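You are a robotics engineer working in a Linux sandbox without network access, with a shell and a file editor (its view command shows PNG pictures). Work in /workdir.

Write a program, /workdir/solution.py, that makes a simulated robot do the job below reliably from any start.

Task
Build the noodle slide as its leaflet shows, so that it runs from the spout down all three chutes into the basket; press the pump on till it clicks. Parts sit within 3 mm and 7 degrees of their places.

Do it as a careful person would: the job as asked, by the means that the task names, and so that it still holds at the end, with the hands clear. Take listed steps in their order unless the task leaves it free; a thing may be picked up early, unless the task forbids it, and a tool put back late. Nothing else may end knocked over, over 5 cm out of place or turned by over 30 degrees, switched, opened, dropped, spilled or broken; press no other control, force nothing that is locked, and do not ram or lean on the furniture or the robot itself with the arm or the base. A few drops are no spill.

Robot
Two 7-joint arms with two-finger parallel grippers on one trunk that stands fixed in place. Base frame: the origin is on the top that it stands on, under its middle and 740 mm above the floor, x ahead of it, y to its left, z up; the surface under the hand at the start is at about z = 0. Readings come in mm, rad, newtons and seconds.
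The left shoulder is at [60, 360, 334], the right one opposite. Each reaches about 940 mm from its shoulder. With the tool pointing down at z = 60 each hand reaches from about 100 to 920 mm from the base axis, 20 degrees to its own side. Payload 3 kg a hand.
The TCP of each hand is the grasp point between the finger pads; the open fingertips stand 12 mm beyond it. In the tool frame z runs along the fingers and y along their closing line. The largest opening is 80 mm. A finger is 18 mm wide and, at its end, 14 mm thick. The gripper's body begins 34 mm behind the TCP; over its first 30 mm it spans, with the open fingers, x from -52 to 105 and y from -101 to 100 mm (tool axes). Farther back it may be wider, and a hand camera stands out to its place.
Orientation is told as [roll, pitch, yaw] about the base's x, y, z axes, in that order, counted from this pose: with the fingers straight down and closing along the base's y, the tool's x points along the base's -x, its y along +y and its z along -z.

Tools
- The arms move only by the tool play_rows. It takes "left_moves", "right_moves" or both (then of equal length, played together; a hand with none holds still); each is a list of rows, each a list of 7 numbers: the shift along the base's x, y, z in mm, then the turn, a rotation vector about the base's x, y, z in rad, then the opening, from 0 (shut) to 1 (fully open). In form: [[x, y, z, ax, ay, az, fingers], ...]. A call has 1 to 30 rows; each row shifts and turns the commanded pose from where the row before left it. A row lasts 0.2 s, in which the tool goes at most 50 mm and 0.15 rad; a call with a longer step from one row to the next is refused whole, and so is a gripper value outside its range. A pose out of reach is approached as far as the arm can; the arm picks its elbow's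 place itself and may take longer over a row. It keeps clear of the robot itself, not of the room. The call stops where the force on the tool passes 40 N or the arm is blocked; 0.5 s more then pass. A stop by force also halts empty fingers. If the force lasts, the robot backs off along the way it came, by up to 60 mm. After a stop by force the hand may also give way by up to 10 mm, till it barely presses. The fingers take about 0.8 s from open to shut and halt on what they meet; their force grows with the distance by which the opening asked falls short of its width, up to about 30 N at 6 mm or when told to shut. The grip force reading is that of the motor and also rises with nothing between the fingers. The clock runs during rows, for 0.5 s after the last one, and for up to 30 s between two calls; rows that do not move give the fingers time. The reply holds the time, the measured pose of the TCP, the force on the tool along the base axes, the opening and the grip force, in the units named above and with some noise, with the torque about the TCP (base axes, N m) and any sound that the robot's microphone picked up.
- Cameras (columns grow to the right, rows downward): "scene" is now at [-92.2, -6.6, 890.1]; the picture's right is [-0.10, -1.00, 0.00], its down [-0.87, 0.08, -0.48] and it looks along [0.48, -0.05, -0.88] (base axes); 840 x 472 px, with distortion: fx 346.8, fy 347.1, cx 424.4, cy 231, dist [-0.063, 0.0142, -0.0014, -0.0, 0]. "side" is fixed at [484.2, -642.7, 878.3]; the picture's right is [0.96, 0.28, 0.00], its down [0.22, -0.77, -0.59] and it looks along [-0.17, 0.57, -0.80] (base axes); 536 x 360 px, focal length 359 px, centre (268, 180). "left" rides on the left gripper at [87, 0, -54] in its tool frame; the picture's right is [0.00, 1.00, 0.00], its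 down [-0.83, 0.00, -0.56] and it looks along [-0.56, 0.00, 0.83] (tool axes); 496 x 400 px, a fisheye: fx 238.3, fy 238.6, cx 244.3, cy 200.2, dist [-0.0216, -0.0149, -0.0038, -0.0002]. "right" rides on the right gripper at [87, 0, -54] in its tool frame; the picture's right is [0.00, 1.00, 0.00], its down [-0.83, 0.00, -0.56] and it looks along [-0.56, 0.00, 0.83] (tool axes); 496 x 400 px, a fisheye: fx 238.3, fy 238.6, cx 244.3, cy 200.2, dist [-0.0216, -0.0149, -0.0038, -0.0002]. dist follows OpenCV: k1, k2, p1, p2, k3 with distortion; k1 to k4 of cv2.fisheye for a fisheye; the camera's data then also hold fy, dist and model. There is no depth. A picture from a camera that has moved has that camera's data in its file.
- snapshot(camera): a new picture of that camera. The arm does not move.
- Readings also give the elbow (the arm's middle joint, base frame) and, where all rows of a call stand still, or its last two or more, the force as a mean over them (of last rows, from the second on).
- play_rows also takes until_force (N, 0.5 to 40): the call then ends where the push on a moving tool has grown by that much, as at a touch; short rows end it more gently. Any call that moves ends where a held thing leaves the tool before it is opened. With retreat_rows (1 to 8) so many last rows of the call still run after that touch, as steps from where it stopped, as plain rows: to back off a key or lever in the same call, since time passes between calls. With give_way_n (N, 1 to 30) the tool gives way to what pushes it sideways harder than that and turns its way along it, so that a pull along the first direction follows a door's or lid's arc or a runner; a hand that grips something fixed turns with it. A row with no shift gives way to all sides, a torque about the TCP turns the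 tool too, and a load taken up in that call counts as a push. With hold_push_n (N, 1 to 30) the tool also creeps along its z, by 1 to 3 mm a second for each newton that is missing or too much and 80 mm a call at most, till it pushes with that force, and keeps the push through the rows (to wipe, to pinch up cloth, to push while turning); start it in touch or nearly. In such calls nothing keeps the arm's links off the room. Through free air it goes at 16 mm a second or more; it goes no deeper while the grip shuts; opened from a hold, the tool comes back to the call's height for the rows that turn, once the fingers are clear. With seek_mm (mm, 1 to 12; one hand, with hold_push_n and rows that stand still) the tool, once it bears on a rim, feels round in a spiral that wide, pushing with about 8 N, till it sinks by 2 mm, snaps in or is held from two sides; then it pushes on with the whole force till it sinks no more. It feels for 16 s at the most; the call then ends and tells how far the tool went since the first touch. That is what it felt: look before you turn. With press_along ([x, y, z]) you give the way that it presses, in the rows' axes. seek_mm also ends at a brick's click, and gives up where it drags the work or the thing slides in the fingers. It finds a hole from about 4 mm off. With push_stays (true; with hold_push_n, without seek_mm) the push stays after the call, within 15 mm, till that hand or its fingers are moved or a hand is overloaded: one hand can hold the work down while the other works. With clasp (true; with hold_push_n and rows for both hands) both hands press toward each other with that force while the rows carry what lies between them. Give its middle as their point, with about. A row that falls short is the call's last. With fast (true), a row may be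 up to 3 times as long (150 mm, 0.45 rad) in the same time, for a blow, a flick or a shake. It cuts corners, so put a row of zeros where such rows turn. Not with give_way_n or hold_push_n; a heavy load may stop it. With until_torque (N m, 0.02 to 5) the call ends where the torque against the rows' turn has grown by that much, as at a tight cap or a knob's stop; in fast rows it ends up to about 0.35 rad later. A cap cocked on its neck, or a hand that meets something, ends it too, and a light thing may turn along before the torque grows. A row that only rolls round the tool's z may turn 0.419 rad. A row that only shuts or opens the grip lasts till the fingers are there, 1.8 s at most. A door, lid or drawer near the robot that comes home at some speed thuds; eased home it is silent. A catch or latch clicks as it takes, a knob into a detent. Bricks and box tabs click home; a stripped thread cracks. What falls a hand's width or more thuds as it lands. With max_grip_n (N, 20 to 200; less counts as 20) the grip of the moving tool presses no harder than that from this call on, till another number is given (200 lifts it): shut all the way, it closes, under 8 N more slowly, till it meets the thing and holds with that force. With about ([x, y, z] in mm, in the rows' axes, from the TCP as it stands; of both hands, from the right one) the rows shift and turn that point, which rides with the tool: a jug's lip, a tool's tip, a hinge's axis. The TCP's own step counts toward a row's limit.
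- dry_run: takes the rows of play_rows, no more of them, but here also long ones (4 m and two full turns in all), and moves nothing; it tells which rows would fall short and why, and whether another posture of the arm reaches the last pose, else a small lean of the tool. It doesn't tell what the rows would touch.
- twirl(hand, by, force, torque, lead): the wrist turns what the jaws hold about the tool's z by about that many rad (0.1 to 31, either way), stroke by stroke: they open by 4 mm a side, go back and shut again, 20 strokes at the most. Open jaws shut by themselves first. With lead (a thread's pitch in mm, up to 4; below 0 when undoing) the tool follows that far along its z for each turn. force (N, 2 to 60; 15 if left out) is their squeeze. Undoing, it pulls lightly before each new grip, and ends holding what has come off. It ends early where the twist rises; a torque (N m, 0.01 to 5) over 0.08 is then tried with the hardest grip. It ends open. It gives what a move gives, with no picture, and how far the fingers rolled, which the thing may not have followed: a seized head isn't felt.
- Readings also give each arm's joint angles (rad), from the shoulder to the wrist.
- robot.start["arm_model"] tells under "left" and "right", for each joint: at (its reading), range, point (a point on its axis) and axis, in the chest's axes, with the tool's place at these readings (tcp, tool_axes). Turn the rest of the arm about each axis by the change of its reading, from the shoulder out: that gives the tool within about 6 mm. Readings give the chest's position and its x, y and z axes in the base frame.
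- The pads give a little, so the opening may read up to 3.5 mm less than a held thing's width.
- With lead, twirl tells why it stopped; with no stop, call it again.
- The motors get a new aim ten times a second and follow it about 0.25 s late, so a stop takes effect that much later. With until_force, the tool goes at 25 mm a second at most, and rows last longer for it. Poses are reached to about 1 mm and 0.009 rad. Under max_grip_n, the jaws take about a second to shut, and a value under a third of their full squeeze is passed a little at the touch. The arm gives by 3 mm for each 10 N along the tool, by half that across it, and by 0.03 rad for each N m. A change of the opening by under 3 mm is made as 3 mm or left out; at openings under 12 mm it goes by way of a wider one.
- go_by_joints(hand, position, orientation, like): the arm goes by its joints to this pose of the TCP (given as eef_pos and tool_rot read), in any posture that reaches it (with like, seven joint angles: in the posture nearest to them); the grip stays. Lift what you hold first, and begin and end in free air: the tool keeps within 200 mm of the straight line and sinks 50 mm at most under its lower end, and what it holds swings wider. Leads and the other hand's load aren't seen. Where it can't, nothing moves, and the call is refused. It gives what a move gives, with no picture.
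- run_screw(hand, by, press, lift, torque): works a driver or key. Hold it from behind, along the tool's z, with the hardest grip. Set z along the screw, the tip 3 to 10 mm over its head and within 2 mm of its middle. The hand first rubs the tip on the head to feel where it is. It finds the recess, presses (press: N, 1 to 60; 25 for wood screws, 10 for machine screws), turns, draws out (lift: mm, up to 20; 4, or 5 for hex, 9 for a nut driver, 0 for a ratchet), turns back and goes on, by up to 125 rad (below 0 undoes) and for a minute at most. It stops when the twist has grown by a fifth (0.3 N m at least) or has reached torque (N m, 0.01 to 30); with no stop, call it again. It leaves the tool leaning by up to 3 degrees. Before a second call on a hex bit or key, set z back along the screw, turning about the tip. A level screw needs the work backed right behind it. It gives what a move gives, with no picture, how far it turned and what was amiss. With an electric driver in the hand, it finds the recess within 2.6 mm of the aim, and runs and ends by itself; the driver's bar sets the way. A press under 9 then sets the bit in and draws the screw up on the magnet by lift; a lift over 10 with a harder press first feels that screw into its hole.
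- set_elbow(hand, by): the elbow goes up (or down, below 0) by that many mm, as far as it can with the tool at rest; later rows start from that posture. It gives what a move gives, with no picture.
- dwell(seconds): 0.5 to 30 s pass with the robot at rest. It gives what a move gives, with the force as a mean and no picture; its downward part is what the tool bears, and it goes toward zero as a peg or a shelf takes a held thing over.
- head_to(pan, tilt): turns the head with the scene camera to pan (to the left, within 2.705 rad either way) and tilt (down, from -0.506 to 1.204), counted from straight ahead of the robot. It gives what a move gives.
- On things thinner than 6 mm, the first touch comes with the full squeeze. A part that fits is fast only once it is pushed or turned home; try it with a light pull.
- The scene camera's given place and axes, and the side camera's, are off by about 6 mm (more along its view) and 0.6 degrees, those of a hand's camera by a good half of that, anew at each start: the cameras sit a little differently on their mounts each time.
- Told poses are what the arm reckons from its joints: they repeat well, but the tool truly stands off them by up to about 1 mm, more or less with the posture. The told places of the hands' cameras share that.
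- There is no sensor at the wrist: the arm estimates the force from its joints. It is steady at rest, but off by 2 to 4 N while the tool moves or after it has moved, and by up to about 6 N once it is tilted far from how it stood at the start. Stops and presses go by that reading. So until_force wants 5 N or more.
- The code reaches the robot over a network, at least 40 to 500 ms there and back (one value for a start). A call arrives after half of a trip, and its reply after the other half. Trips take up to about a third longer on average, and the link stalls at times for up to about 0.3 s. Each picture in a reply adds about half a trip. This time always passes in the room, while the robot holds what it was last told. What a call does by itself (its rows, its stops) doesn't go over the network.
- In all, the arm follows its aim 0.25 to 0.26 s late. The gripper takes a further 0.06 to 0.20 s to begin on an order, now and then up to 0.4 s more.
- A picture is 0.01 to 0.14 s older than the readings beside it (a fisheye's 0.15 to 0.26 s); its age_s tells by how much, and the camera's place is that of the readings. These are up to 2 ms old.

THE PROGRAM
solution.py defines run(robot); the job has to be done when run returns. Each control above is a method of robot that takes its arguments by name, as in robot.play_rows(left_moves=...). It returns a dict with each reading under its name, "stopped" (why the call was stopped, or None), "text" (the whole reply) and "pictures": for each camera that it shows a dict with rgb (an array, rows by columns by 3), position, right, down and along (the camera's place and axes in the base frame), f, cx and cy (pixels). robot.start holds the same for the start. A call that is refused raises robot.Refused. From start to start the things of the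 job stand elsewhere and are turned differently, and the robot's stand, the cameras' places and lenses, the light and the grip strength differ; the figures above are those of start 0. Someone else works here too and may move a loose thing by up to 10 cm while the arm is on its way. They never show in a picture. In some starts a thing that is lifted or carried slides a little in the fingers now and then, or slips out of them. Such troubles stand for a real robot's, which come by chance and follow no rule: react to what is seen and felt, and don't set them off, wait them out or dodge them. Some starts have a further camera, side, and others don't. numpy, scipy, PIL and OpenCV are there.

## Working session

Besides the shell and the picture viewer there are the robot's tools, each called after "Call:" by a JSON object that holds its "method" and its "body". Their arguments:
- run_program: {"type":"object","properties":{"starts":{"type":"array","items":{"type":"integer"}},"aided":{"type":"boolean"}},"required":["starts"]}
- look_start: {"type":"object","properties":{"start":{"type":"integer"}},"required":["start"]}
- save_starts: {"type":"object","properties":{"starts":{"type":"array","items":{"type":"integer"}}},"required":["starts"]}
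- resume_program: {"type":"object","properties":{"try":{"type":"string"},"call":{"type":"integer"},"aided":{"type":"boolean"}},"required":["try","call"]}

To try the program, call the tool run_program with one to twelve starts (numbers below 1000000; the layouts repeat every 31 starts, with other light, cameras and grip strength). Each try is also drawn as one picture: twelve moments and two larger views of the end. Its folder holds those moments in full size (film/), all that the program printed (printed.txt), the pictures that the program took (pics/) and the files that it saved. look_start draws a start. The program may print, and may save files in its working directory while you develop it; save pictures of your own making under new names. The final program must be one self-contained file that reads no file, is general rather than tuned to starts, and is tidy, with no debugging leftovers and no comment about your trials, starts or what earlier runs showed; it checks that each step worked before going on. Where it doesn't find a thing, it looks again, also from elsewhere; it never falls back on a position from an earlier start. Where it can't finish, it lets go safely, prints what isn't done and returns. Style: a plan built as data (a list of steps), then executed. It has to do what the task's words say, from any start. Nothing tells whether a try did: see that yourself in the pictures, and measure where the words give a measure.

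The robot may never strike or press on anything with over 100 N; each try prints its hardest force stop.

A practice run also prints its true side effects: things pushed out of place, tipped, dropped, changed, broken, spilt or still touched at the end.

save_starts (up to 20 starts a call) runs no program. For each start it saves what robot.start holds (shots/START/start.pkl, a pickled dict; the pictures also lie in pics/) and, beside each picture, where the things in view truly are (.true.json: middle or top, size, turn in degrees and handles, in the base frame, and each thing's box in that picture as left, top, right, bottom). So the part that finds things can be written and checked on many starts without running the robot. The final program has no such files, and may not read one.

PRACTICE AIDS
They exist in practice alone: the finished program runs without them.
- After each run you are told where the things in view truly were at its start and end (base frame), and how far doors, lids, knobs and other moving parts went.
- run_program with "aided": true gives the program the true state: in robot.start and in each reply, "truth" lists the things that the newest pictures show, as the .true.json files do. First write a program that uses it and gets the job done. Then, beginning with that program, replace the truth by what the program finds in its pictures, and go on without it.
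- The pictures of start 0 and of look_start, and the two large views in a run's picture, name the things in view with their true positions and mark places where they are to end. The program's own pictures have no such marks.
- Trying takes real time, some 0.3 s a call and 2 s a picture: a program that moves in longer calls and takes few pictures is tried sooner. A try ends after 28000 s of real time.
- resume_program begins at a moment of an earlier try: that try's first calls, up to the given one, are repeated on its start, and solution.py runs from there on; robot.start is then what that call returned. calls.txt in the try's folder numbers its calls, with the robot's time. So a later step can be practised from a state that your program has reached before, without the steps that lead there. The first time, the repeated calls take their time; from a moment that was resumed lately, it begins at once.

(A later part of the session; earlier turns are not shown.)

```bash
cd /workdir && cat src/d_colours.py src/d_views.py src/e_fit.py src/f_find.py
```

```text
# ---------------------------------------------------------------------------
# Pictures
# ---------------------------------------------------------------------------

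def ramp(value, low, high):
    return np.clip((value - low) / (high - low), 0, 1)


def colour_maps(rgb):
    """How well each pixel fits each colour. The wooden top in the picture sets the white balance."""
    r, g, b = np.moveaxis(np.log(cv2.GaussianBlur(rgb, (0, 0), 0.6) + 8), -1, 0)
    red, blue = r - g, b - g
    wood = (red > 0.08) & (red < 0.5) & (blue < -0.22) & (blue > -0.55)
    light = g - np.median(g[g > 3])
    if wood.mean() > 0.05:
        red = red - np.clip(np.median(red[wood]) - 0.235, -0.08, 0.08)
        blue = blue - np.clip(np.median(blue[wood]) + 0.35, -0.08, 0.08)
        light = g - np.median(g[wood])
    cool, orange = blue - red, red + 0.3 * blue
    green = ramp(red + 0.5 * blue, -0.08, -0.18) * ramp(red, 0.13, 0.05) * ramp(blue, -0.1, -0.25)
    neutral = ramp(cool, 0.2, 0.05) * (1 - green)
    scarlet = ramp(red, 0.42, 0.6)
    ringed = ndimage.binary_fill_holes(cv2.dilate(np.uint8(red > 0.42), np.ones((3, 3))))
    return {"green": green,
            "pale": green * ramp(red, -0.25, -0.1),
            "blue": ramp(cool, 0.05, 0.35) * ramp(blue, -0.05, 0.08),
            "red": np.maximum(scarlet, cv2.erode(np.float32(ringed), np.ones((5, 5)))),
            "yellow": ramp(blue, -0.55, -0.75) * ramp(orange, 0.04, -0.02) * ramp(red, 0.05, 0.12),
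            "straw": ramp(blue, -0.42, -0.52) * ramp(orange, -0.02, 0.03) * ramp(red, 0.5, 0.42),
            "dark": neutral * ramp(cool, -0.45, -0.3) * ramp(light, 0.2, -0.15),
            "white": neutral * ramp(cool, -0.52, -0.32) * ramp(light, -0.3, 0.0),
            "any": np.zeros_like(red)}


def sample(image, pixels):
    """The image's values at fractional pixels, of any array shape."""
    flat = np.asarray(pixels, np.float32).reshape(-1, 2)
    width = 4096
    padded = np.resize(flat, (len(flat) // width + 1, width, 2)) if len(flat) > width else flat[None]
    values = cv2.remap(image, padded, None, cv2.INTER_LINEAR, borderMode=cv2.BORDER_REPLICATE)
    return values.reshape(-1, *image.shape[2:])[:len(flat)].reshape(pixels.shape[:-1] + image.shape[2:])


def box_depth(eye, rays, boxes):
    """How far unit rays go till they meet one of the boxes."""
    depth = np.full(len(rays), np.inf)
    for box in boxes:
        reach = (box - eye)[:, None] / (rays + 1e-9)
        enter, leave = reach.min(axis=0).max(axis=1), reach.max(axis=0).min(axis=1)
        depth = np.where((enter < leave) & (enter > 0), np.minimum(depth, enter), depth)
    return depth


def ball_depth(eye, rays, centres, radii):
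    """How far unit rays go till they meet one of the balls."""
    offsets = centres - eye
    along = rays @ offsets.T
    inside = radii ** 2 - np.sum(offsets ** 2, axis=1) + along ** 2
    met = (inside > 0) & (along > 0)
    return np.where(met, along - np.sqrt(np.abs(inside)), np.inf).min(axis=1, initial=np.inf)


class View:
    """A picture, where it was taken from, and what the robot itself hides in it."""

    def __init__(self, picture, told, mount, hands, balls, pads):
        self.rgb = np.asarray(picture["rgb"], np.float32)
        self.told, self.mount = told, mount
        self.hands, self.balls, self.pads = hands, balls, pads
        self.focal = np.array([picture["f"], picture.get("fy", picture["f"])])
        self.centre = np.array([picture["cx"], picture["cy"]]) - 0.5
        self.fisheye = picture.get("model") == "fisheye"
        self.distortion = np.array(picture.get("dist", np.zeros(5)), float)
        self.colours = colour_maps(self.rgb)
        self._robot_depth = None

    @property
    def pose(self):
        return self.told @ self.mount

    @property
    def eye(self):
        return place_of(self.pose)

    def pixels(self, points):
        pose = self.pose
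        x, y, z = np.moveaxis((points - place_of(pose)) @ pose[:3, :3], -1, 0)
        k = self.distortion
        if self.fisheye:
            r = np.hypot(x, y) + 1e-9
            t = np.arctan2(r, z)
            t2 = np.minimum(t * t, 1.7)
            scale = t * (1 + t2 * (k[0] + t2 * (k[1] + t2 * (k[2] + t2 * k[3])))) / r
            u, v = x * scale, y * scale
        else:
            a, b = x / np.maximum(z, 1.0), y / np.maximum(z, 1.0)
            r2 = np.minimum(a * a + b * b, 4.0)
            scale = 1 + r2 * (k[0] + r2 * (k[1] + r2 * k[4]))
            u = a * scale + 2 * k[2] * a * b + k[3] * (r2 + 2 * a * a)
            v = b * scale + 2 * k[3] * a * b + k[2] * (r2 + 2 * b * b)
        return np.stack([u, v], axis=-1) * self.focal + self.centre

    def rays(self, pixels):
        """Unit rays through pixels, in the base frame."""
        matrix = np.array([[self.focal[0], 0, self.centre[0]], [0, self.focal[1], self.centre[1]], [0, 0, 1]])
        undistort = cv2.fisheye.undistortPoints if self.fisheye else cv2.undistortPoints
        flat = undistort(np.asarray(pixels, float).reshape(-1, 1, 2), matrix, self.distortion)[:, 0]
        return unit(np.column_stack([flat, np.ones(len(flat))])) @ self.pose[:3, :3].T

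    def _depth_of_robot(self):
        height, width = self.rgb.shape[:2]
        grid = np.stack(np.meshgrid(np.arange(0, width, 3), np.arange(0, height, 3)), axis=-1)
        rays = self.rays(grid)
        depth = ball_depth(self.eye, rays, self.balls[:, :3], self.balls[:, 3])
        for tool, boxes in self.hands:
            depth = np.minimum(depth, box_depth(apply(inv(tool), self.eye), rays @ tool[:3, :3], boxes))
        depth = np.minimum(depth, 1e5).reshape(grid.shape[:2]).astype(np.float32)
        if self.fisheye:
            depth[np.linalg.norm(grid - self.centre, axis=-1) > 1.0 * self.focal[0]] = 0
        depth[[0, -1]] = depth[:, [0, -1]] = 0
        return cv2.erode(depth, np.ones((3, 3)))

    def shows(self, points, pixels):
        """Which points are in the picture and not behind the robot."""
        if self._robot_depth is None:
            self._robot_depth = self._depth_of_robot()
        cell = np.clip(np.round(pixels / 3).astype(int), 0, np.array(self._robot_depth.shape[::-1]) - 1)
        return np.linalg.norm(points - self.eye, axis=-1) < self._robot_depth[cell[..., 1], cell[..., 0]]


# ---------------------------------------------------------------------------
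# Fitting a shape's edges to pictures
# ---------------------------------------------------------------------------

CONVINCING = 0.16     # the least likeness at which a thing counts as seen
GAMMA = 2.2           # blur is even only in linear light
DEBUG = False  #DEV


@dataclass(eq=False)
class Thing:
    kind: "Kind"
    pose: np.ndarray
    views: list = field(default_factory=list)       # pictures that show it where it now is

    @property
    def middle(self):
        return apply(self.pose, self.kind.mesh.middle)

    @property
    def skin(self):
        return apply(self.pose, self.kind.mesh.skin)


def hidden_by(things, eye, points):
    """Which points lie behind one of the things."""
    distance = np.linalg.norm(points - eye, axis=1)
    rays = (points - eye) / distance[:, None]
    hidden = np.zeros(len(points), bool)
    for thing in things:
        offset, radius = thing.middle - eye, thing.kind.mesh.radius
        along = rays @ offset
        near = (offset @ offset - along ** 2 < radius ** 2) & (along - radius < distance) & ~hidden
        if near.any():
            depth = thing.kind.mesh.depth(apply(inv(thing.pose), eye), rays[near] @ thing.pose[:3, :3])
            hidden[near] = depth < distance[near] - 2.0
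    return hidden


@dataclass
class Edges:
    """A thing's visible edge samples in one view, and where the picture has edges near them."""
    points: np.ndarray
    across: np.ndarray      # px that a sample moves across its edge for a shift of 1 mm
    length: np.ndarray      # px of edge that it stands for
    offset: np.ndarray      # px to the edge in the picture
    merit: np.ndarray


def match_edges(view, thing, others, reach):
    """Looks up to reach px to both sides of each visible edge sample."""
    mesh, pose, eye = thing.kind.mesh, thing.pose, view.eye
    own_eye = apply(inv(pose), eye)
    facing = np.einsum("nkj,nj->nk", mesh.edge_faces, mesh.edge_points - own_eye) < 0
    outline = facing[:, 0] != facing[:, 1]
    index = np.flatnonzero(outline | (facing[:, 0] & mesh.edge_sharp))
    if thing not in view.pads:
        points = apply(pose, mesh.edge_points[index])
        index = index[view.shows(points, view.pixels(points))]
    stride = len(index) // 600 + 1
    index = index[::stride]
    distance = np.linalg.norm(mesh.edge_points[index] - own_eye, axis=1)
    rays = (mesh.edge_points[index] - own_eye) / distance[:, None]
    across = np.cross(rays, mesh.edge_spans[index])
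    length = np.linalg.norm(across, axis=1) * stride * view.focal[0] / distance
    across = unit(across) * np.sign(np.sum(across * mesh.edge_faces[index].sum(axis=1), axis=1))[:, None]
    points = apply(pose, mesh.edge_points[index])
    keep = (mesh.depth(own_eye, unit(rays + across * 1e-4)) > distance - 1.5) & ~hidden_by(others, eye, points)
    if keep.sum() < 8:
        return None
    index, points, distance, length = index[keep], points[keep], distance[keep], length[keep]
    across = across[keep] @ pose[:3, :3].T
    middle = view.pixels(points)
    stroke = view.pixels(points + across * (distance / view.focal[0])[:, None]) - middle
    steps = np.arange(-round(2 * reach) - 5, round(2 * reach) + 6) / 2
    line = middle[:, None] + stroke[:, None] * steps[:, None]
    rgb, match = sample(view.rgb, line), np.zeros(line.shape[:2])
    for colour in np.unique(mesh.edge_colours[index]):
        own = mesh.edge_colours[index] == colour
        match[own] = sample(view.colours[COLOURS[colour]], line[own])
    light = rgb ** GAMMA / 255
    slope = np.linalg.norm(light[:, 5:-3] - light[:, 3:-5], axis=2)
    contrast = np.linalg.norm(rgb[:, 5:-3] - rgb[:, 3:-5], axis=2) / (rgb[:, 4:-4].mean(axis=2) + 40)
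    drop = (match[:, :-8] + match[:, 2:-6] - match[:, 6:-2] - match[:, 8:]) / 2
    merit = contrast / (contrast + 0.15) * (0.6 + 0.6 * drop * outline[index, None])
    peak = (slope[:, 1:-1] >= slope[:, :-2]) & (slope[:, 1:-1] > slope[:, 2:])
    merit = merit[:, 1:-1] * peak
    steps = steps[5:-5]
    best = np.argmax(merit * (1 - 0.5 * (steps / reach) ** 2), axis=1)
    row = np.arange(len(best))
    before, at, after = (slope[row, best + k] for k in range(3))
    offset = steps[best] + np.clip(0.25 * (after - before) / (2 * at - before - after + 1e-6), -0.3, 0.3)
    return Edges(points, across * (view.focal[0] / distance)[:, None], length, offset, merit[row, best])


def stiffness(pose, about, sigmas):
    """Weights that tie a pose to a guess: three sigmas in mm, three in degrees, along the axes of about."""
    lever = np.cross(np.eye(3), place_of(about) - place_of(pose))
    rows = np.block([[np.eye(3), -lever], [np.zeros((3, 3)), np.eye(3)]])
    rows = np.kron(np.eye(2), about[:3, :3].T) @ rows
    rows /= (np.array(sigmas) * np.repeat([1, np.pi / 180], 3))[:, None]
    return rows.T @ rows


def fit(things, views, others=(), reaches=(4, 3, 2, 2), ties=None, mounts=()):
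    """Moves the things (and the camera mounts that are given) till their edges meet those in the views.

    ties maps a thing to a pose that is guessed for it and the stiffness of that guess."""
    size = 6 * (len(things) + len(mounts))
    for reach in reaches:
        rows, offsets, weights = [np.zeros((0, size))], [np.zeros(0)], [np.zeros(0)]
        for view, thing in [(v, t) for v in views for t in (*things, *(v.pads if mounts else ()))]:
            edges = match_edges(view, thing, [t for t in (*things, *others) if t is not thing], reach)
            if edges is None:
                continue
            J = np.zeros((len(edges.points), size))
            if thing in things:
                k = things.index(thing)
                J[:, 6 * k:6 * k + 6] = np.hstack([edges.across, np.cross(edges.points - place_of(thing.pose), edges.across)])
            for k, mount in enumerate(mounts, len(things)):
                if mount is view.mount:
                    axes = view.pose[:3, :3]
                    J[:, 6 * k:6 * k + 6] = -np.hstack([edges.across @ axes, np.cross(edges.points - view.eye, edges.across) @ axes])
            rows.append(J)
            offsets.append(edges.offset)
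            weights.append(edges.merit * edges.length / max(1.0, edges.length.sum() / 250))
        J, offset, weight = np.concatenate(rows), np.concatenate(offsets), np.concatenate(weights)
        tied = np.diag(np.resize([0.05] * 3 + [20.0] * 3, size))
        pull = np.zeros(size)
        guesses = [(thing.pose, *(ties or {}).get(thing, (thing.pose, np.zeros((6, 6))))) for thing in things]
        guesses += [(mount, np.eye(4), stiffness(mount, mount, [2, 2, 5, 0.3, 0.3, 0.3])) for mount in mounts]
        for k, (now, guess, stiff) in enumerate(guesses):
            tied[6 * k:6 * k + 6, 6 * k:6 * k + 6] += stiff
            pull[6 * k:6 * k + 6] = stiff @ step_between(now, guess)
        step = np.zeros(size)
        for tolerance in (0.7 * reach, 0.4 * reach, 0.25 * reach):
            w = weight / (1 + ((offset - J @ step) / tolerance) ** 2)
            step = np.linalg.solve(J.T @ (J * w[:, None]) + tied, J.T @ (w * offset) + pull)
        for k, thing in enumerate(things):
            thing.pose = nudged(thing.pose, step[6 * k:6 * k + 6])
        for k, mount in enumerate(mounts, len(things)):
            mount[:] = mount @ nudged(np.eye(4), step[6 * k:6 * k + 6])


def edge_support(thing, views, others=()):
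    """How well the pictures bear out the thing's edges, from 0 to about 0.7."""
    found = [e for e in (match_edges(v, thing, others, 2) for v in views) if e is not None]
    if not found:
        return 0.0
    return (sum(np.sum(e.length * e.merit / (1 + (e.offset / 0.7) ** 2)) for e in found)
            / sum(e.length.sum() for e in found))


# ---------------------------------------------------------------------------
# Finding things: colour proposes poses, edges decide
# ---------------------------------------------------------------------------

def colour_vote(views, colour, points):
    """The share of the views in which each point has the colour."""
    total, count = np.zeros(len(points)), np.full(len(points), 0.3)
    for view in views:
        pixels = view.pixels(points)
        shown = view.shows(points, pixels)
        total += sample(view.colours[colour], pixels) * shown
        count += shown
    return total / count


@functools.cache
def templates(kind):
    """The kind at rest in many ways: the cell size, and for each way a pose, cells on it and cells beside it."""
    mesh, found = kind.mesh, []
    cell = max(5.0, mesh.radius / 20)
    for roll, pitch in kind.attitudes:
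        turns = 1 if kind.round_body and pitch % 180 == 0 else 16 if mesh.radius < 60 else 36
        for yaw in kind.yaws or np.arange(turns) * 360 / turns:
            pose = turn(Z, yaw) @ turn(Y, pitch) @ turn(X, roll) @ shift(-mesh.middle)
            pose = shift(0, 0, BASIN_FLOOR - apply(pose, mesh.corners)[:, 2].min()) @ pose
            skin = apply(pose, mesh.skin)
            on = np.unique(np.round(skin[skin[:, 2] < kind.band] / cell).astype(int), axis=0)
            half = np.abs(on[:, :2]).max() + 3
            footprint = np.zeros((2 * half + 1,) * 2, bool)
            footprint[on[:, 0] + half, on[:, 1] + half] = True
            away = ndimage.distance_transform_edt(~ndimage.binary_fill_holes(footprint))
            ring = np.argwhere((away > 0.9) & (away < 2.3)) - half
            spread = np.arange(120)
            beside = np.column_stack([ring[spread * len(ring) // 120], on[spread * 7919 % len(on), 2]])
            found.append((pose, on[spread * len(on) // 120], beside))
    return cell, *(np.array(column) for column in zip(*found))


@functools.cache
def square_ends(kind):
    """A round part's socket and peg, which alone tell how it is turned."""
    sheets = [("any", socket())] + [("any", peg(kind.top))] * bool(kind.top)
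    return Kind("ends", "any", Mesh(*sheets, spacing=1.5))


def nearest_views(views, point, count):
    seen = [v for v in views if v.shows(point, v.pixels(point))]
    return sorted(seen, key=lambda v: np.linalg.norm(v.eye - point) / v.focal[0])[:count]


def likeness(thing, views, others):
    """How well edges and colours bear out the thing; 0 where it is not in view."""
    mesh, fills = thing.kind.mesh, []
    for colour, patch in mesh.patches.items():
        own = patch[::len(patch) // 60 + 1]
        points = apply(thing.pose, own)
        total = count = 0.0
        for view in views:
            pixels, eye = view.pixels(points), apply(inv(thing.pose), view.eye)
            shown = view.shows(points, pixels) & ~hidden_by(others, view.eye, points)
            shown &= mesh.depth(eye, unit(own - eye)) > np.linalg.norm(own - eye, axis=1) - 12
            total += sample(view.colours[colour], pixels)[shown].sum()
            count += shown.sum()
        if colour == thing.kind.colour:
            main = ramp(total / (count + 1), 0.1, 0.5)
        if count > 5 and colour != "any":
            fills.append(ramp(total / count, -0.3, 0.4))
    return edge_support(thing, views, others) * main * np.mean(fills or 0)


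def overlaps(thing, others):
    """Whether much of the thing would lie in one of the others."""
    points = thing.skin[::3]
    return any(np.mean(cKDTree(other.skin).query(points, distance_upper_bound=5)[0] < 5) > 0.3
               for other in others if np.linalg.norm(other.middle - thing.middle) < other.kind.mesh.radius + 30)


def upright_tie(thing, z, give):
    """Ties a thing to standing straight at a height, within so many mm."""
    guess = upright(*place_of(thing.pose)[:2], z, yaw_of(thing.pose))
    return {thing: (guess, stiffness(thing.pose, guess, [100, 100, give, 0.05, 0.05, 100]))}


def best_fit(kind, guesses, views, others, reaches):
    """The guessed pose that fits best once it is refined, as (likeness, thing)."""
    tried = []
    for pose in guesses:
        thing = Thing(kind, pose)
        fit([thing], views, others, reaches, None if kind in PARTS else upright_tie(thing, 0, 0.05))
        tried.append((likeness(thing, views, others), thing))
    return max(tried, key=lambda entry: entry[0])


def settle_peg(thing, views, others):
    """Turns a round part about its axis to where its peg and socket fit the views best. Tells how well they do."""
    ends, angles = square_ends(thing.kind), np.arange(0, 90, 5)
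    support = [edge_support(Thing(ends, thing.pose @ turn(Z, a)), views, [thing, *others]) for a in angles]
    smooth = ndimage.gaussian_filter1d(support, 0.8, mode="wrap")
    if smooth.max() > 0.08:
        thing.pose = thing.pose @ turn(Z, wrap(angles[smooth.argmax()], 90))
    return smooth.max()


def find(kind, views, known, low, high, wanted):
    """Up to so many things of a kind, other than the known ones, between two corners on the table."""
    cell, poses, on, beside = templates(kind)
    margin = np.abs(beside[..., :2]).max()
    xs, ys = (np.arange(a - margin * cell, b + (margin + 1) * cell, cell) for a, b in zip(low, high))
    grid = np.stack(np.meshgrid(xs, ys, np.arange(on[..., 2].max() + 1) * cell, indexing="ij"), axis=-1)
    coarse = grid[1::3, 1::3, ::2]
    rough = colour_vote(views, kind.colour, coarse.reshape(-1, 3)).reshape(coarse.shape[:3])
    likely = cv2.resize(np.uint8(ndimage.maximum_filter(rough.max(axis=2), 3) > 0.2), grid.shape[1::-1]) > 0
    vote = np.zeros(grid.shape[:3], np.float32)
    vote[likely] = colour_vote(views, kind.colour, grid[likely].reshape(-1, 3)).reshape(-1, grid.shape[2])
    for thing in known:
        cells = np.round((thing.skin - grid[0, 0, 0]) / cell).astype(int)
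        vote[tuple(cells[((cells >= 0) & (cells < vote.shape)).all(axis=1)].T)] = -1
    vote[ndimage.minimum_filter(vote, 3) < 0] = 0
    spots = np.argwhere(vote.max(axis=2)[margin:-margin, margin:-margin] > (0.4 if kind in PARTS else -1)) + margin
    strides = np.array(vote.strides) // vote.itemsize
    index, flat = (spots @ strides[:2])[:, None], vote.ravel()
    scores = np.array([flat[index + a].mean(axis=1) - flat[index + b].mean(axis=1)
                       for a, b in zip(on @ strides, beside @ strides)])
    places = grid[spots[:, 0], spots[:, 1], 0]
    found, steepest = [], max(tilt_of(pose) for pose in poses) + 15
    for _ in range(wanted + 5):
        if scores.max(initial=0) < 0.12 or sum(score > 1.5 * CONVINCING for score, _ in found) == wanted:
            break
        near = np.linalg.norm(places - places[scores.max(axis=0).argmax()], axis=1) < 12 + kind.mesh.radius / 5
        local = np.where(near, scores, 0)
        guesses = [shift(places[local[k].argmax()]) @ poses[k] for k in np.argsort(-local.max(axis=1))[:14]]
        scores[:, near] = 0
        close = nearest_views(views, apply(guesses[0], kind.mesh.middle), 7)
        others = known + [thing for _, thing in found]
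        _, thing = best_fit(kind, guesses, close, others, (1.4 * cell, cell, 3))
        rivals = [thing.pose] + [thing.pose @ rival for rival in kind.rivals if tilt_of(thing.pose @ rival) < steepest]
        score, thing = best_fit(kind, rivals, close, others, (cell, 4, 3, 2, 2))
        DEBUG and print('   ',kind.name,round(local.max(),2),round(score,2),thing.middle.round(),len(close))  #DEV
        if score > CONVINCING and not overlaps(thing, others):
            thing.views = close
            found.append((score, thing))
            scores[:, cKDTree(thing.skin[:, :2]).query(places[:, :2])[0] < 8] = 0
    return [thing for _, thing in sorted(found, key=lambda entry: -entry[0])[:wanted]]
```

```bash
cd /workdir && cat src/g_rig.py src/h_room.py src/i_plan.py
```

```text
# ---------------------------------------------------------------------------
# The robot's controls
# ---------------------------------------------------------------------------

SIDE = {"left": 1, "right": -1}
OTHER = {"left": "right", "right": "left"}


class Trouble(Exception):
    """Something did not go as planned."""


class Rig:
    """The robot, in terms of poses and views."""

    def __init__(self, robot):
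        self.robot, self.state = robot, dict(robot.start)
        self.arms = {hand: Arm(robot.start, hand) for hand in SIDE}
        self.mounts = {camera: np.eye(4) for camera in ("scene", *SIDE)}
        self.asked = dict.fromkeys(SIDE, MAX_OPENING)
        self.last_moved = "left"

    def call(self, control, **arguments):
        try:
            reply = getattr(self.robot, control)(**arguments)
        except self.robot.Refused as refusal:
            raise Trouble(f"{control} was refused: {refusal}") from None
        if control not in ("dry_run", "snapshot"):
            self.state.update(reply)
        return reply

    def tool(self, hand):
        pose = shift(self.state[f"{hand}_eef_pos"])
        pose[:3, :3] = Rotation.from_euler("xyz", self.state[f"{hand}_tool_rot"]).as_matrix()
        return pose @ FINGERS_DOWN

    def posture(self, hand):
        return np.array(self.state[f"{hand}_joint angles"])

    def width(self, hand):
        return self.state[f"{hand}_grip_width"]

    def force(self, hand):
        return np.array(self.state[f"{hand}_wrist_force"])

    def rows(self, hand, poses):
        fingers = min(1.0, self.asked[hand] / MAX_OPENING)
        return [[*step_between(a, b).tolist(), fingers] for a, b in zip([self.tool(hand), *poses], poses)]

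    def play(self, hand, poses, **options):
        """Goes through the poses, one to a row. Returns the last reply."""
        rows, self.last_moved = self.rows(hand, poses), hand
        for first in range(0, len(rows), 30):
            reply = self.call("play_rows", **{f"{hand}_moves": rows[first:first + 30]}, **options)
            if reply["stopped"]:
                break
        return reply

    def slide(self, hand, goal, mm=30.0, **options):
        """Goes straight to a pose, by so many mm a row. Returns why it stopped short, or None."""
        return self.play(hand, poses_between(self.tool(hand), goal, mm, mm / 300) + [goal], **options)["stopped"]

    def settle(self, hand, goal):
        """Goes to a pose close by, and corrects what it misses it by."""
        for _ in range(4):
            self.play(hand, [goal, goal])
            distance, angle = gap_between(self.tool(hand), goal)
            if distance < 0.6 and angle < 0.4:
                break

    def can_slide(self, hand, *goals):
        poses = [self.tool(hand)]
        for goal in goals:
            poses += poses_between(poses[-1], goal, 45, 0.14)
        reply = self.call("dry_run", **{f"{hand}_moves": self.rows(hand, poses[1:31])})
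        return not any("fall short" in key for key in reply)

    def fingers(self, hand, opening, **options):
        self.asked[hand] = opening
        self.play(hand, [self.tool(hand)] * 2, **options)

    def jump(self, hand, goal, posture):
        angles = Rotation.from_matrix((goal @ FINGERS_DOWN)[:3, :3]).as_euler("xyz")
        self.call("go_by_joints", hand=hand, position=place_of(goal).tolist(), orientation=angles.tolist(),
                  like=posture.tolist())

    def look(self, camera):
        picture = self.call("snapshot", camera=camera)["pictures"][camera]
        hands, balls = [], []
        for hand, arm in self.arms.items():
            boxes = hand_boxes(self.width(hand))
            hands.append((self.tool(hand), np.delete(boxes, CAMERA_BOXES, axis=0) if hand == camera else boxes))
            seen = arm.ball_link < (4 if hand == camera else 7)
            balls.append(np.column_stack([arm.balls(self.posture(hand))[0], arm.ball_radius])[seen])
        told, pads = frame(picture["right"], picture["along"], picture["position"]), []
        if camera in SIDE:
            told = self.tool(camera) @ CAMERA_ON_TOOL
            pads = [Thing(PAD, self.tool(camera) @ turn(Z, a) @ shift(0, self.width(camera) / 2, 0)) for a in (0, 180)]
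        return View(picture, told, self.mounts[camera], hands, np.concatenate(balls), pads)


# ---------------------------------------------------------------------------
# Free space, and paths through it
# ---------------------------------------------------------------------------

FLOOR = 9.0             # just above the boards that the parts lie on
TIGHT, ROOMY = 1.5, 16.0
HEAD_STAND = np.concatenate([thinned(cylinder(55, z, z + 1).reshape(-1, 3), 5) for z in range(0, 900, 15)])


@dataclass(eq=False)
class Stance:
    """An arm's hand, its pose, joint angles and opening, and the points of what it holds (in the tool frame)."""
    hand: str
    tool: np.ndarray
    q: np.ndarray
    opening: float = MAX_OPENING
    load: np.ndarray = field(default_factory=lambda: np.zeros((0, 3)))


class Room:
    """What one arm has to keep clear of: the things, the table, the other arm, and all beyond the workplace."""

    def __init__(self, rig, hand, things, other, bounds, floor):
        self.hand, self.arm, self.bounds, self.floor = hand, rig.arms[hand], bounds, floor
        self.middle = np.array([420, bounds[:, 1].mean() + 100 * SIDE[hand]])
        far_arm = rig.arms[other.hand]
        self.far_balls, self.far_radii = far_arm.balls(other.q)[0], far_arm.ball_radius
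        far_hand = apply(other.tool, np.concatenate([hand_skin(round(other.opening)), other.load]))
        cloud = Cloud(np.concatenate([HEAD_STAND, far_hand, *(thing.skin for thing in things)]))
        self.tree, self.hand_gap = cloud.tree, cloud.gap
        self.near = self.arm.ball_link <= 1

    def link_gap(self, q, tools, opening):
        """The least gap of the links to anything, and of the hand to the links, over many postures."""
        balls, radii = self.arm.balls(q), self.arm.ball_radius
        moving = self.arm.ball_link > 1
        centres, sizes = balls[:, moving], radii[moving]
        gaps = [(self.tree.query(centres, distance_upper_bound=100)[0] - sizes).min(),
                (centres[..., 2] - sizes).min() - self.floor,
                (centres[..., :2] - sizes[:, None] - self.bounds[0]).min(),
                (self.bounds[1] - centres[..., :2] - sizes[:, None]).min(),
                (np.linalg.norm(centres[:, :, None] - self.far_balls, axis=3) - sizes[:, None] - self.far_radii).min() - 10]
        for tool, own in zip(tools, balls):
            others = apply(inv(tool), np.concatenate([own[self.near], self.far_balls]))
            gaps.append((box_distances(others, hand_boxes(opening)) - np.concatenate([radii[self.near], self.far_radii])).min() - 10)
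        return min(gaps)

    def is_clear(self, stance, tools, margin):
        """Whether the hand and its load keep a margin at all these poses."""
        corners = box_corners(hand_boxes(stance.opening))
        for tool in tools:
            extent, load = apply(tool, corners), apply(tool, stance.load)
            if (min(extent[:, 2].min(), load[:, 2].min(initial=np.inf)) < self.floor + margin
                    or (extent[:, :2] < self.bounds[0]).any() or (extent[:, :2] > self.bounds[1]).any()
                    or self.hand_gap(tool, stance.opening) < margin
                    or self.tree.query(load, distance_upper_bound=margin)[0].min(initial=np.inf) < margin):
                return False
        return True

    def postures(self, tool, opening, like=None):
        """Good joint angles for a tool pose, best first, as (cost, angles)."""
        (options,), (reached,) = self.arm.postures(tool)
        found = []
        for q in options[reached]:
            cost = 12 * max(0.0, 0.27 - self.arm.slack(q)) + 0.7 * abs(q[2]) + 0.3 * abs(q[4]) + 2 * max(0.0, 1.8 - q[3])
            if self.arm.slack(q) > 0.06 and self.link_gap(q, [tool], opening) > 5:
                found.append((cost + (0 if like is None else 0.3 * np.abs(q - like).sum()), q))
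        return sorted(found, key=lambda entry: entry[0])

    def ascent(self, stance, height):
        """Up to a height, if need be slanting towards the middle: the poses and the angles at the top, or None."""
        rise = max(0.0, height - stance.tool[2, 3])
        for share, straight in ((0, rise), (0.3, 0.4 * rise), (0.3, 0), (0.6, 0.4 * rise), (0.6, 0)):
            corner = raised(stance.tool, straight)
            top = shift(*(self.middle - place_of(stance.tool)[:2]) * share, rise) @ stance.tool
            first, second = evenly([stance.tool, corner]), evenly([corner, top]) if share else []
            postures = self.arm.follow(stance.q, first + second)
            if (postures is not None and self.link_gap(postures, first + second, stance.opening) > 0
                    and self.is_clear(stance, first, TIGHT) and self.is_clear(stance, second[1:], ROOMY / 2)):
                return first + second, postures[-1]
        return None

    def path(self, start, goal, q):
        """Up, across and down to a tool pose: the poses on the way and the stance at the end, or None."""
        end = Stance(start.hand, goal, q, start.opening, start.load)
        for lift in (0, 30, 70, 120, 180, 250):
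            height = min(start.tool[2, 3], goal[2, 3]) + lift
            rising = self.ascent(start, height)
            sinking = rising and self.ascent(end, height)
            if not sinking:
                continue
            up, over = rising[0][-1], sinking[0][-1]
            arc = self.arm.tools(np.linspace(rising[1], sinking[1], 8))
            arc = [nudged(pose, step_between(arc[0], up) * (1 - t) + step_between(arc[-1], over) * t)
                   for pose, t in zip(arc, np.linspace(0, 1, 8))]
            across = evenly(arc)
            near = [min(gap_between(pose, tool)[0] for tool in (start.tool, goal)) < 15 for pose in across]
            if all(self.is_clear(start, [pose], TIGHT if close else ROOMY) for pose, close in zip(across, near)):
                poses = rising[0] + across + sinking[0][-2::-1] + [goal]
                postures = self.arm.follow(start.q, poses)
                if postures is not None and self.link_gap(postures[::2], poses[::2], start.opening) > 0:
                    return poses, Stance(start.hand, goal, postures[-1], start.opening, start.load)
        return None


def raised(pose, height):
    return shift(0, 0, height) @ pose


def backed(tool, distance):
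    return tool @ shift(0, 0, -distance)


def evenly(poses, mm=35.0, rad=0.12):
    """Poses a row apart along the line through the given ones."""
    steps = [step_between(a, b) for a, b in zip(poses, poses[1:])]
    rows = np.cumsum([0] + [max(np.linalg.norm(s[:3]) / mm, np.linalg.norm(s[3:]) / rad, 1e-6) for s in steps])
    places = np.interp(np.linspace(0, rows[-1], int(rows[-1]) + 2)[1:-1], rows, np.arange(len(poses)))
    return [nudged(poses[int(t)], steps[int(t)] * (t % 1)) for t in places] + [poses[-1]]


# ---------------------------------------------------------------------------
# Choosing grasps, hand-overs and ways
# ---------------------------------------------------------------------------

STAND_OFF = 70.0        # the hand looks at a part from this far before it takes it
LIFT = 55.0
HOVER = PEG_LENGTH + 24.0
MOST_LEAN = 47.0        # a part is set down with the hand leaning by up to this many degrees
LEEWAY = 14.0           # the fingers open by this much more than a part's width


@dataclass(eq=False)
class Grasp:
    tool: np.ndarray        # in the part's frame
    width: float
    cost: float

    @property
    def lean(self):
        return tilt_of(self.tool @ FINGERS_DOWN)


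def grasps_of(kind, pose):
    """All grasps of a part, with some closing level however it lies."""
    level = np.degrees(np.arctan2(pose[2, 1], pose[2, 0])) if tilt_of(pose) > 8 else 0.0
    found = []
    for grip in kind.grips:
        bearings = level + np.arange(0, 360, 15) if grip.all_round else [0]
        pitches = {wrap(sign * pitch) for pitch in grip.pitches for sign in (1, -1)}
        flips = (0,) if grip.all_round and not grip.pose[:2, 3].any() else (0, 180)
        for pitch, flip in itertools.product(pitches, flips):
            tool = grip.pose @ turn(Y, pitch) @ turn(Z, flip) @ FINGERS_DOWN @ shift(0, 0, -PAD_MIDDLE)
            found += [Grasp(turn(Z, bearing) @ tool, grip.width, grip.cost) for bearing in bearings]
    return found


def load_of(kind, grasp):
    return apply(inv(grasp.tool), thinned(kind.mesh.skin, 5))


@functools.cache
def cloud_of(kind):
    return Cloud(kind.mesh.skin)


def fits_round(kind, grasp):
    """Whether the fingers can come down on the part and shut without meeting it elsewhere."""
    gap = cloud_of(kind).gap
    return (gap(grasp.tool, grasp.width + 4) > 0.3
            and all(gap(backed(grasp.tool, d), grasp.width + LEEWAY) > 2 for d in (0, 15, 30)))


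@dataclass
class Pick:
    hand: str
    grasp: Grasp
    q: np.ndarray           # at the stand-off


@dataclass
class HandOver:
    meeting: np.ndarray     # the part's pose
    giver_q: np.ndarray
    taker: Pick


@dataclass
class Delivery:
    seat: np.ndarray
    q: np.ndarray


class Planner:
    """Finds how a part can get from where it is to one of its seats."""

    def __init__(self, shop, part, seats):
        self.shop, self.part, self.kind, self.seats = shop, part, part.kind, seats
        self.rooms = {hand: shop.room(hand, without=part, other=shop.resting(OTHER[hand])) for hand in SIDE}
        self.seatings = functools.cache(self._seatings)
        self.final_grasps = [g for g in grasps_of(self.kind, np.eye(4)) if g.lean < MOST_LEAN]

    def picks(self, hand):
        """Ways to take the part where it lies, roughly the best first, as (cost, pick, stance once lifted)."""
        room, pose, options = self.rooms[hand], self.part.pose, []
        ground = np.clip(self.part.skin[:, 2].min(), 0, FLOOR) + 2
        for grasp in grasps_of(self.kind, pose):
            tool = pose @ grasp.tool
            tilt, slant = tilt_of(tool @ FINGERS_DOWN), np.degrees(np.arcsin(min(1.0, abs(tool[2, 1]))))
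            if tilt > 62:
                continue
            heights = apply(tool, box_corners(hand_boxes(grasp.width + LEEWAY)))[:, 2]
            short = max(0.0, ground - heights.min(), FLOOR + 2 - heights[:8 * len(PALM_BOXES)].min()) / -tool[2, 2]
            if short < 5:
                cost = grasp.cost + tilt / 15 + slant / 20 + short / 3 + (grasp.lean / 15 if grasp.lean < MOST_LEAN else 0)
                options.append((cost, Grasp(backed(grasp.tool, short), grasp.width, grasp.cost)))
        for cost, grasp in sorted(options, key=lambda entry: entry[0]):
            tool, opening = pose @ grasp.tool, grasp.width + LEEWAY
            if any(gap < 4 and angle < 12 for gap, angle in (gap_between(tool, bad) for bad in self.shop.failed[hand])):
                continue
            gap = room.hand_gap(tool, opening)
            way = [backed(tool, d) for d in (15, 30, 50, STAND_OFF)] + [raised(tool, z) for z in (20, 40, LIFT)]
            if gap < 2 or not fits_round(self.kind, grasp) or any(room.hand_gap(t, opening) < 2 for t in way):
                continue
            for strain, q in room.postures(tool, opening)[:1]:
                before, after = room.arm.follow(q, way[1:4]), room.arm.follow(q, way[5:])
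                if before is not None and after is not None and room.link_gap(before, way[1:4], opening) > 2:
                    lifted = Stance(hand, way[-1], after[-1], grasp.width, load_of(self.kind, grasp))
                    yield cost + strain + max(0.0, 12 - gap) / 3, Pick(hand, grasp, before[-1]), lifted

    def _seatings(self, hand, grasp):
        """The seats at which this hand can set the part down and let go, as (cost, seat, angles at the hover)."""
        room, found = self.rooms[hand], []
        for seat in self.seats if grasp.lean < MOST_LEAN + 8 else ():
            tool, opening = seat @ grasp.tool, grasp.width + LEEWAY
            gap = min(room.hand_gap(raised(tool, z), opening) for z in (0, 20, 45, STAND_OFF))
            gap = min(gap, apply(tool, box_corners(PALM_BOXES))[:, 2].min() - FLOOR)
            for strain, q in room.postures(raised(tool, HOVER), opening)[:1] if gap > 3 else ():
                if all(room.arm.follow(q, [raised(tool, z)]) is not None for z in (-5, STAND_OFF + 15)):
                    found.append((strain + max(0.0, 14 - gap) / 3, seat, q))
        return found

    def delivery(self, stance, grasp):
        """How the holding hand gets the part to a seat, as (cost, delivery), or None."""
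        options = [(cost + 0.25 * np.abs(q - stance.q).max(), seat, q) for cost, seat, q in self.seatings(stance.hand, grasp)]
        for cost, seat, q in sorted(options, key=lambda entry: entry[0]):
            way = self.rooms[stance.hand].path(stance, raised(seat @ grasp.tool, HOVER), q)
            if way and self.rooms[stance.hand].arm.follow(way[1].q, [seat @ grasp.tool]) is not None:
                return cost, Delivery(seat, q)
        return None

    def takers(self, giver, grasp, last):
        """Grasps by which the other hand can take the part from this one, best first."""
        holding = Cloud(apply(grasp.tool, hand_skin(round(grasp.width))))
        leaving = Cloud(np.concatenate([apply(backed(grasp.tool, d), hand_skin(round(grasp.width + LEEWAY))) for d in (0, 25)]))
        options = []
        for other in self.final_grasps if last else grasps_of(self.kind, np.eye(4)):
            apart = np.degrees(np.arccos(np.clip(other.tool[:3, 2] @ grasp.tool[:3, 2], -1, 1)))
            if apart > 65:
                options.append((other.cost + (other.lean / 8 if last else 0) + max(0, 100 - apart) / 20, other))
        found = []
        for cost, other in sorted(options, key=lambda entry: entry[0]):
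            gap = leaving.gap(other.tool, other.width)
            for d in (0, 20, 45) if gap > 3 else ():
                gap = min(gap, holding.gap(backed(other.tool, d), other.width + LEEWAY))
            if gap > 3 and fits_round(self.kind, other):
                seatings = self.seatings(OTHER[giver], other) if last else [(0,)]
                if seatings:
                    found.append((cost + max(0.0, 10 - gap) / 2 + min(s[0] for s in seatings), other))
            if len(found) == 8:
                break
        return [other for _, other in sorted(found, key=lambda entry: entry[0])]

    def meetings(self, giver, grasp, other):
        """Poses of the part at which both hands can hold it, best first, with both arms' angles."""
        arms, side = self.shop.rig.arms, SIDE[giver]
        ahead, back = grasp.tool[:3, 2], other.tool[:3, 2]
        middle = np.clip(self.shop.basin.middle[1], -100, 100)
        poses = []
        for share, swing in itertools.product((0.0, 0.5, 1.0), (0, -30, 30, -60, 60)):
            up = -(back + share * ahead) if np.linalg.norm(back + ahead) > 0.5 else np.cross(grasp.tool[:3, 1], ahead) * (1 if share else -1)
            turned = turn(Z, swing - 90 * side) @ inv(frame(ahead - back, up, [0, 0, 0])) @ shift(-place_of(grasp.tool))
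            poses += [shift(x, middle + y * side, z) @ turned
                      for x, y, z in itertools.product((300, 400), (-170, 0, 170), (230, 330))]
        poses = np.array(poses)
        costs, angles = poses[:, 2, 3] / 200, []
        for hand, tool in ((giver, grasp.tool), (OTHER[giver], other.tool)):
            q, reached = arms[hand].postures(poses @ tool, (0.0, -0.8, 0.8))
            strain = np.where(reached, 12 * np.maximum(0, 0.45 - arms[hand].slack(q)) + 0.5 * np.abs(q[..., 2]), np.inf)
            costs = costs + strain.min(axis=1)
            angles.append(q[np.arange(len(q)), strain.argmin(axis=1)])
        return [(poses[k], angles[0][k], angles[1][k]) for k in np.argsort(costs) if costs[k] < 7]

    def hand_over(self, stance, grasp, more=0):
        """How the holding hand passes the part on, so that it gets to a seat with so many more hand-overs."""
        giver, taker = stance.hand, OTHER[stance.hand]
        for other in self.takers(giver, grasp, more == 0)[:3]:
            tried = 0
            for meeting, giver_q, taker_q in self.meetings(giver, grasp, other)[:60]:
                giving, taking = meeting @ grasp.tool, meeting @ other.tool
                held = Stance(giver, giving, giver_q, grasp.width, stance.load)
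                room = self.shop.room(taker, without=self.part, other=Stance(giver, giving, giver_q, grasp.width))
                if (room.link_gap(taker_q, [taking], other.width) < 10 or not self.rooms[giver].is_clear(held, [giving], FAR - 1)
                        or not self.rooms[taker].is_clear(Stance(taker, taking, taker_q), [taking], FAR - 1)):
                    continue
                coming = room.arm.follow(taker_q, [backed(taking, d) for d in (35, STAND_OFF, STAND_OFF + 40)])
                way = coming is not None and self.rooms[giver].path(stance, giving, giver_q)
                if way and self.rooms[giver].arm.follow(way[1].q, [backed(giving, d) for d in (35, STAND_OFF)]) is not None:
                    taken = Stance(taker, taking, taker_q, other.width, load_of(self.kind, other))
                    if self.hand_over(taken, other, more - 1) if more else self.delivery(taken, other):
                        return HandOver(meeting, giver_q, Pick(taker, other, coming[1]))
                tried += 1
                if tried == 5:
                    break
        return None

    def onward(self, stance, grasp):
        """What the holding hand is to do next: a delivery or a hand-over."""
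        direct = self.delivery(stance, grasp)
        return direct[1] if direct else self.hand_over(stance, grasp) or self.hand_over(stance, grasp, 1)

    def best_pick(self, hands, like=None):
        """The best way to take the part that leads on to a seat; one near the tool pose like is preferred."""
        def extra(pick):
            return 0 if like is None else gap_between(self.part.pose @ pick.grasp.tool, like)[1] / 10

        picks = sorted((entry for hand in hands for entry in itertools.islice(self.picks(hand), 60)),
                       key=lambda entry: entry[0] + extra(entry[1]))
        least, best = np.inf, None
        for cost, pick, lifted in picks:
            cost += extra(pick)
            if cost > least - 0.5:
                break
            found = self.delivery(lifted, pick.grasp)
            if found and cost + found[0] < least:
                least, best = cost + found[0], pick
        if best:
            return best
        for more, count in ((0, 40), (1, 6)):
            for _, pick, lifted in picks[:count]:
                if self.hand_over(lifted, pick.grasp, more):
                    return pick
        return None
```

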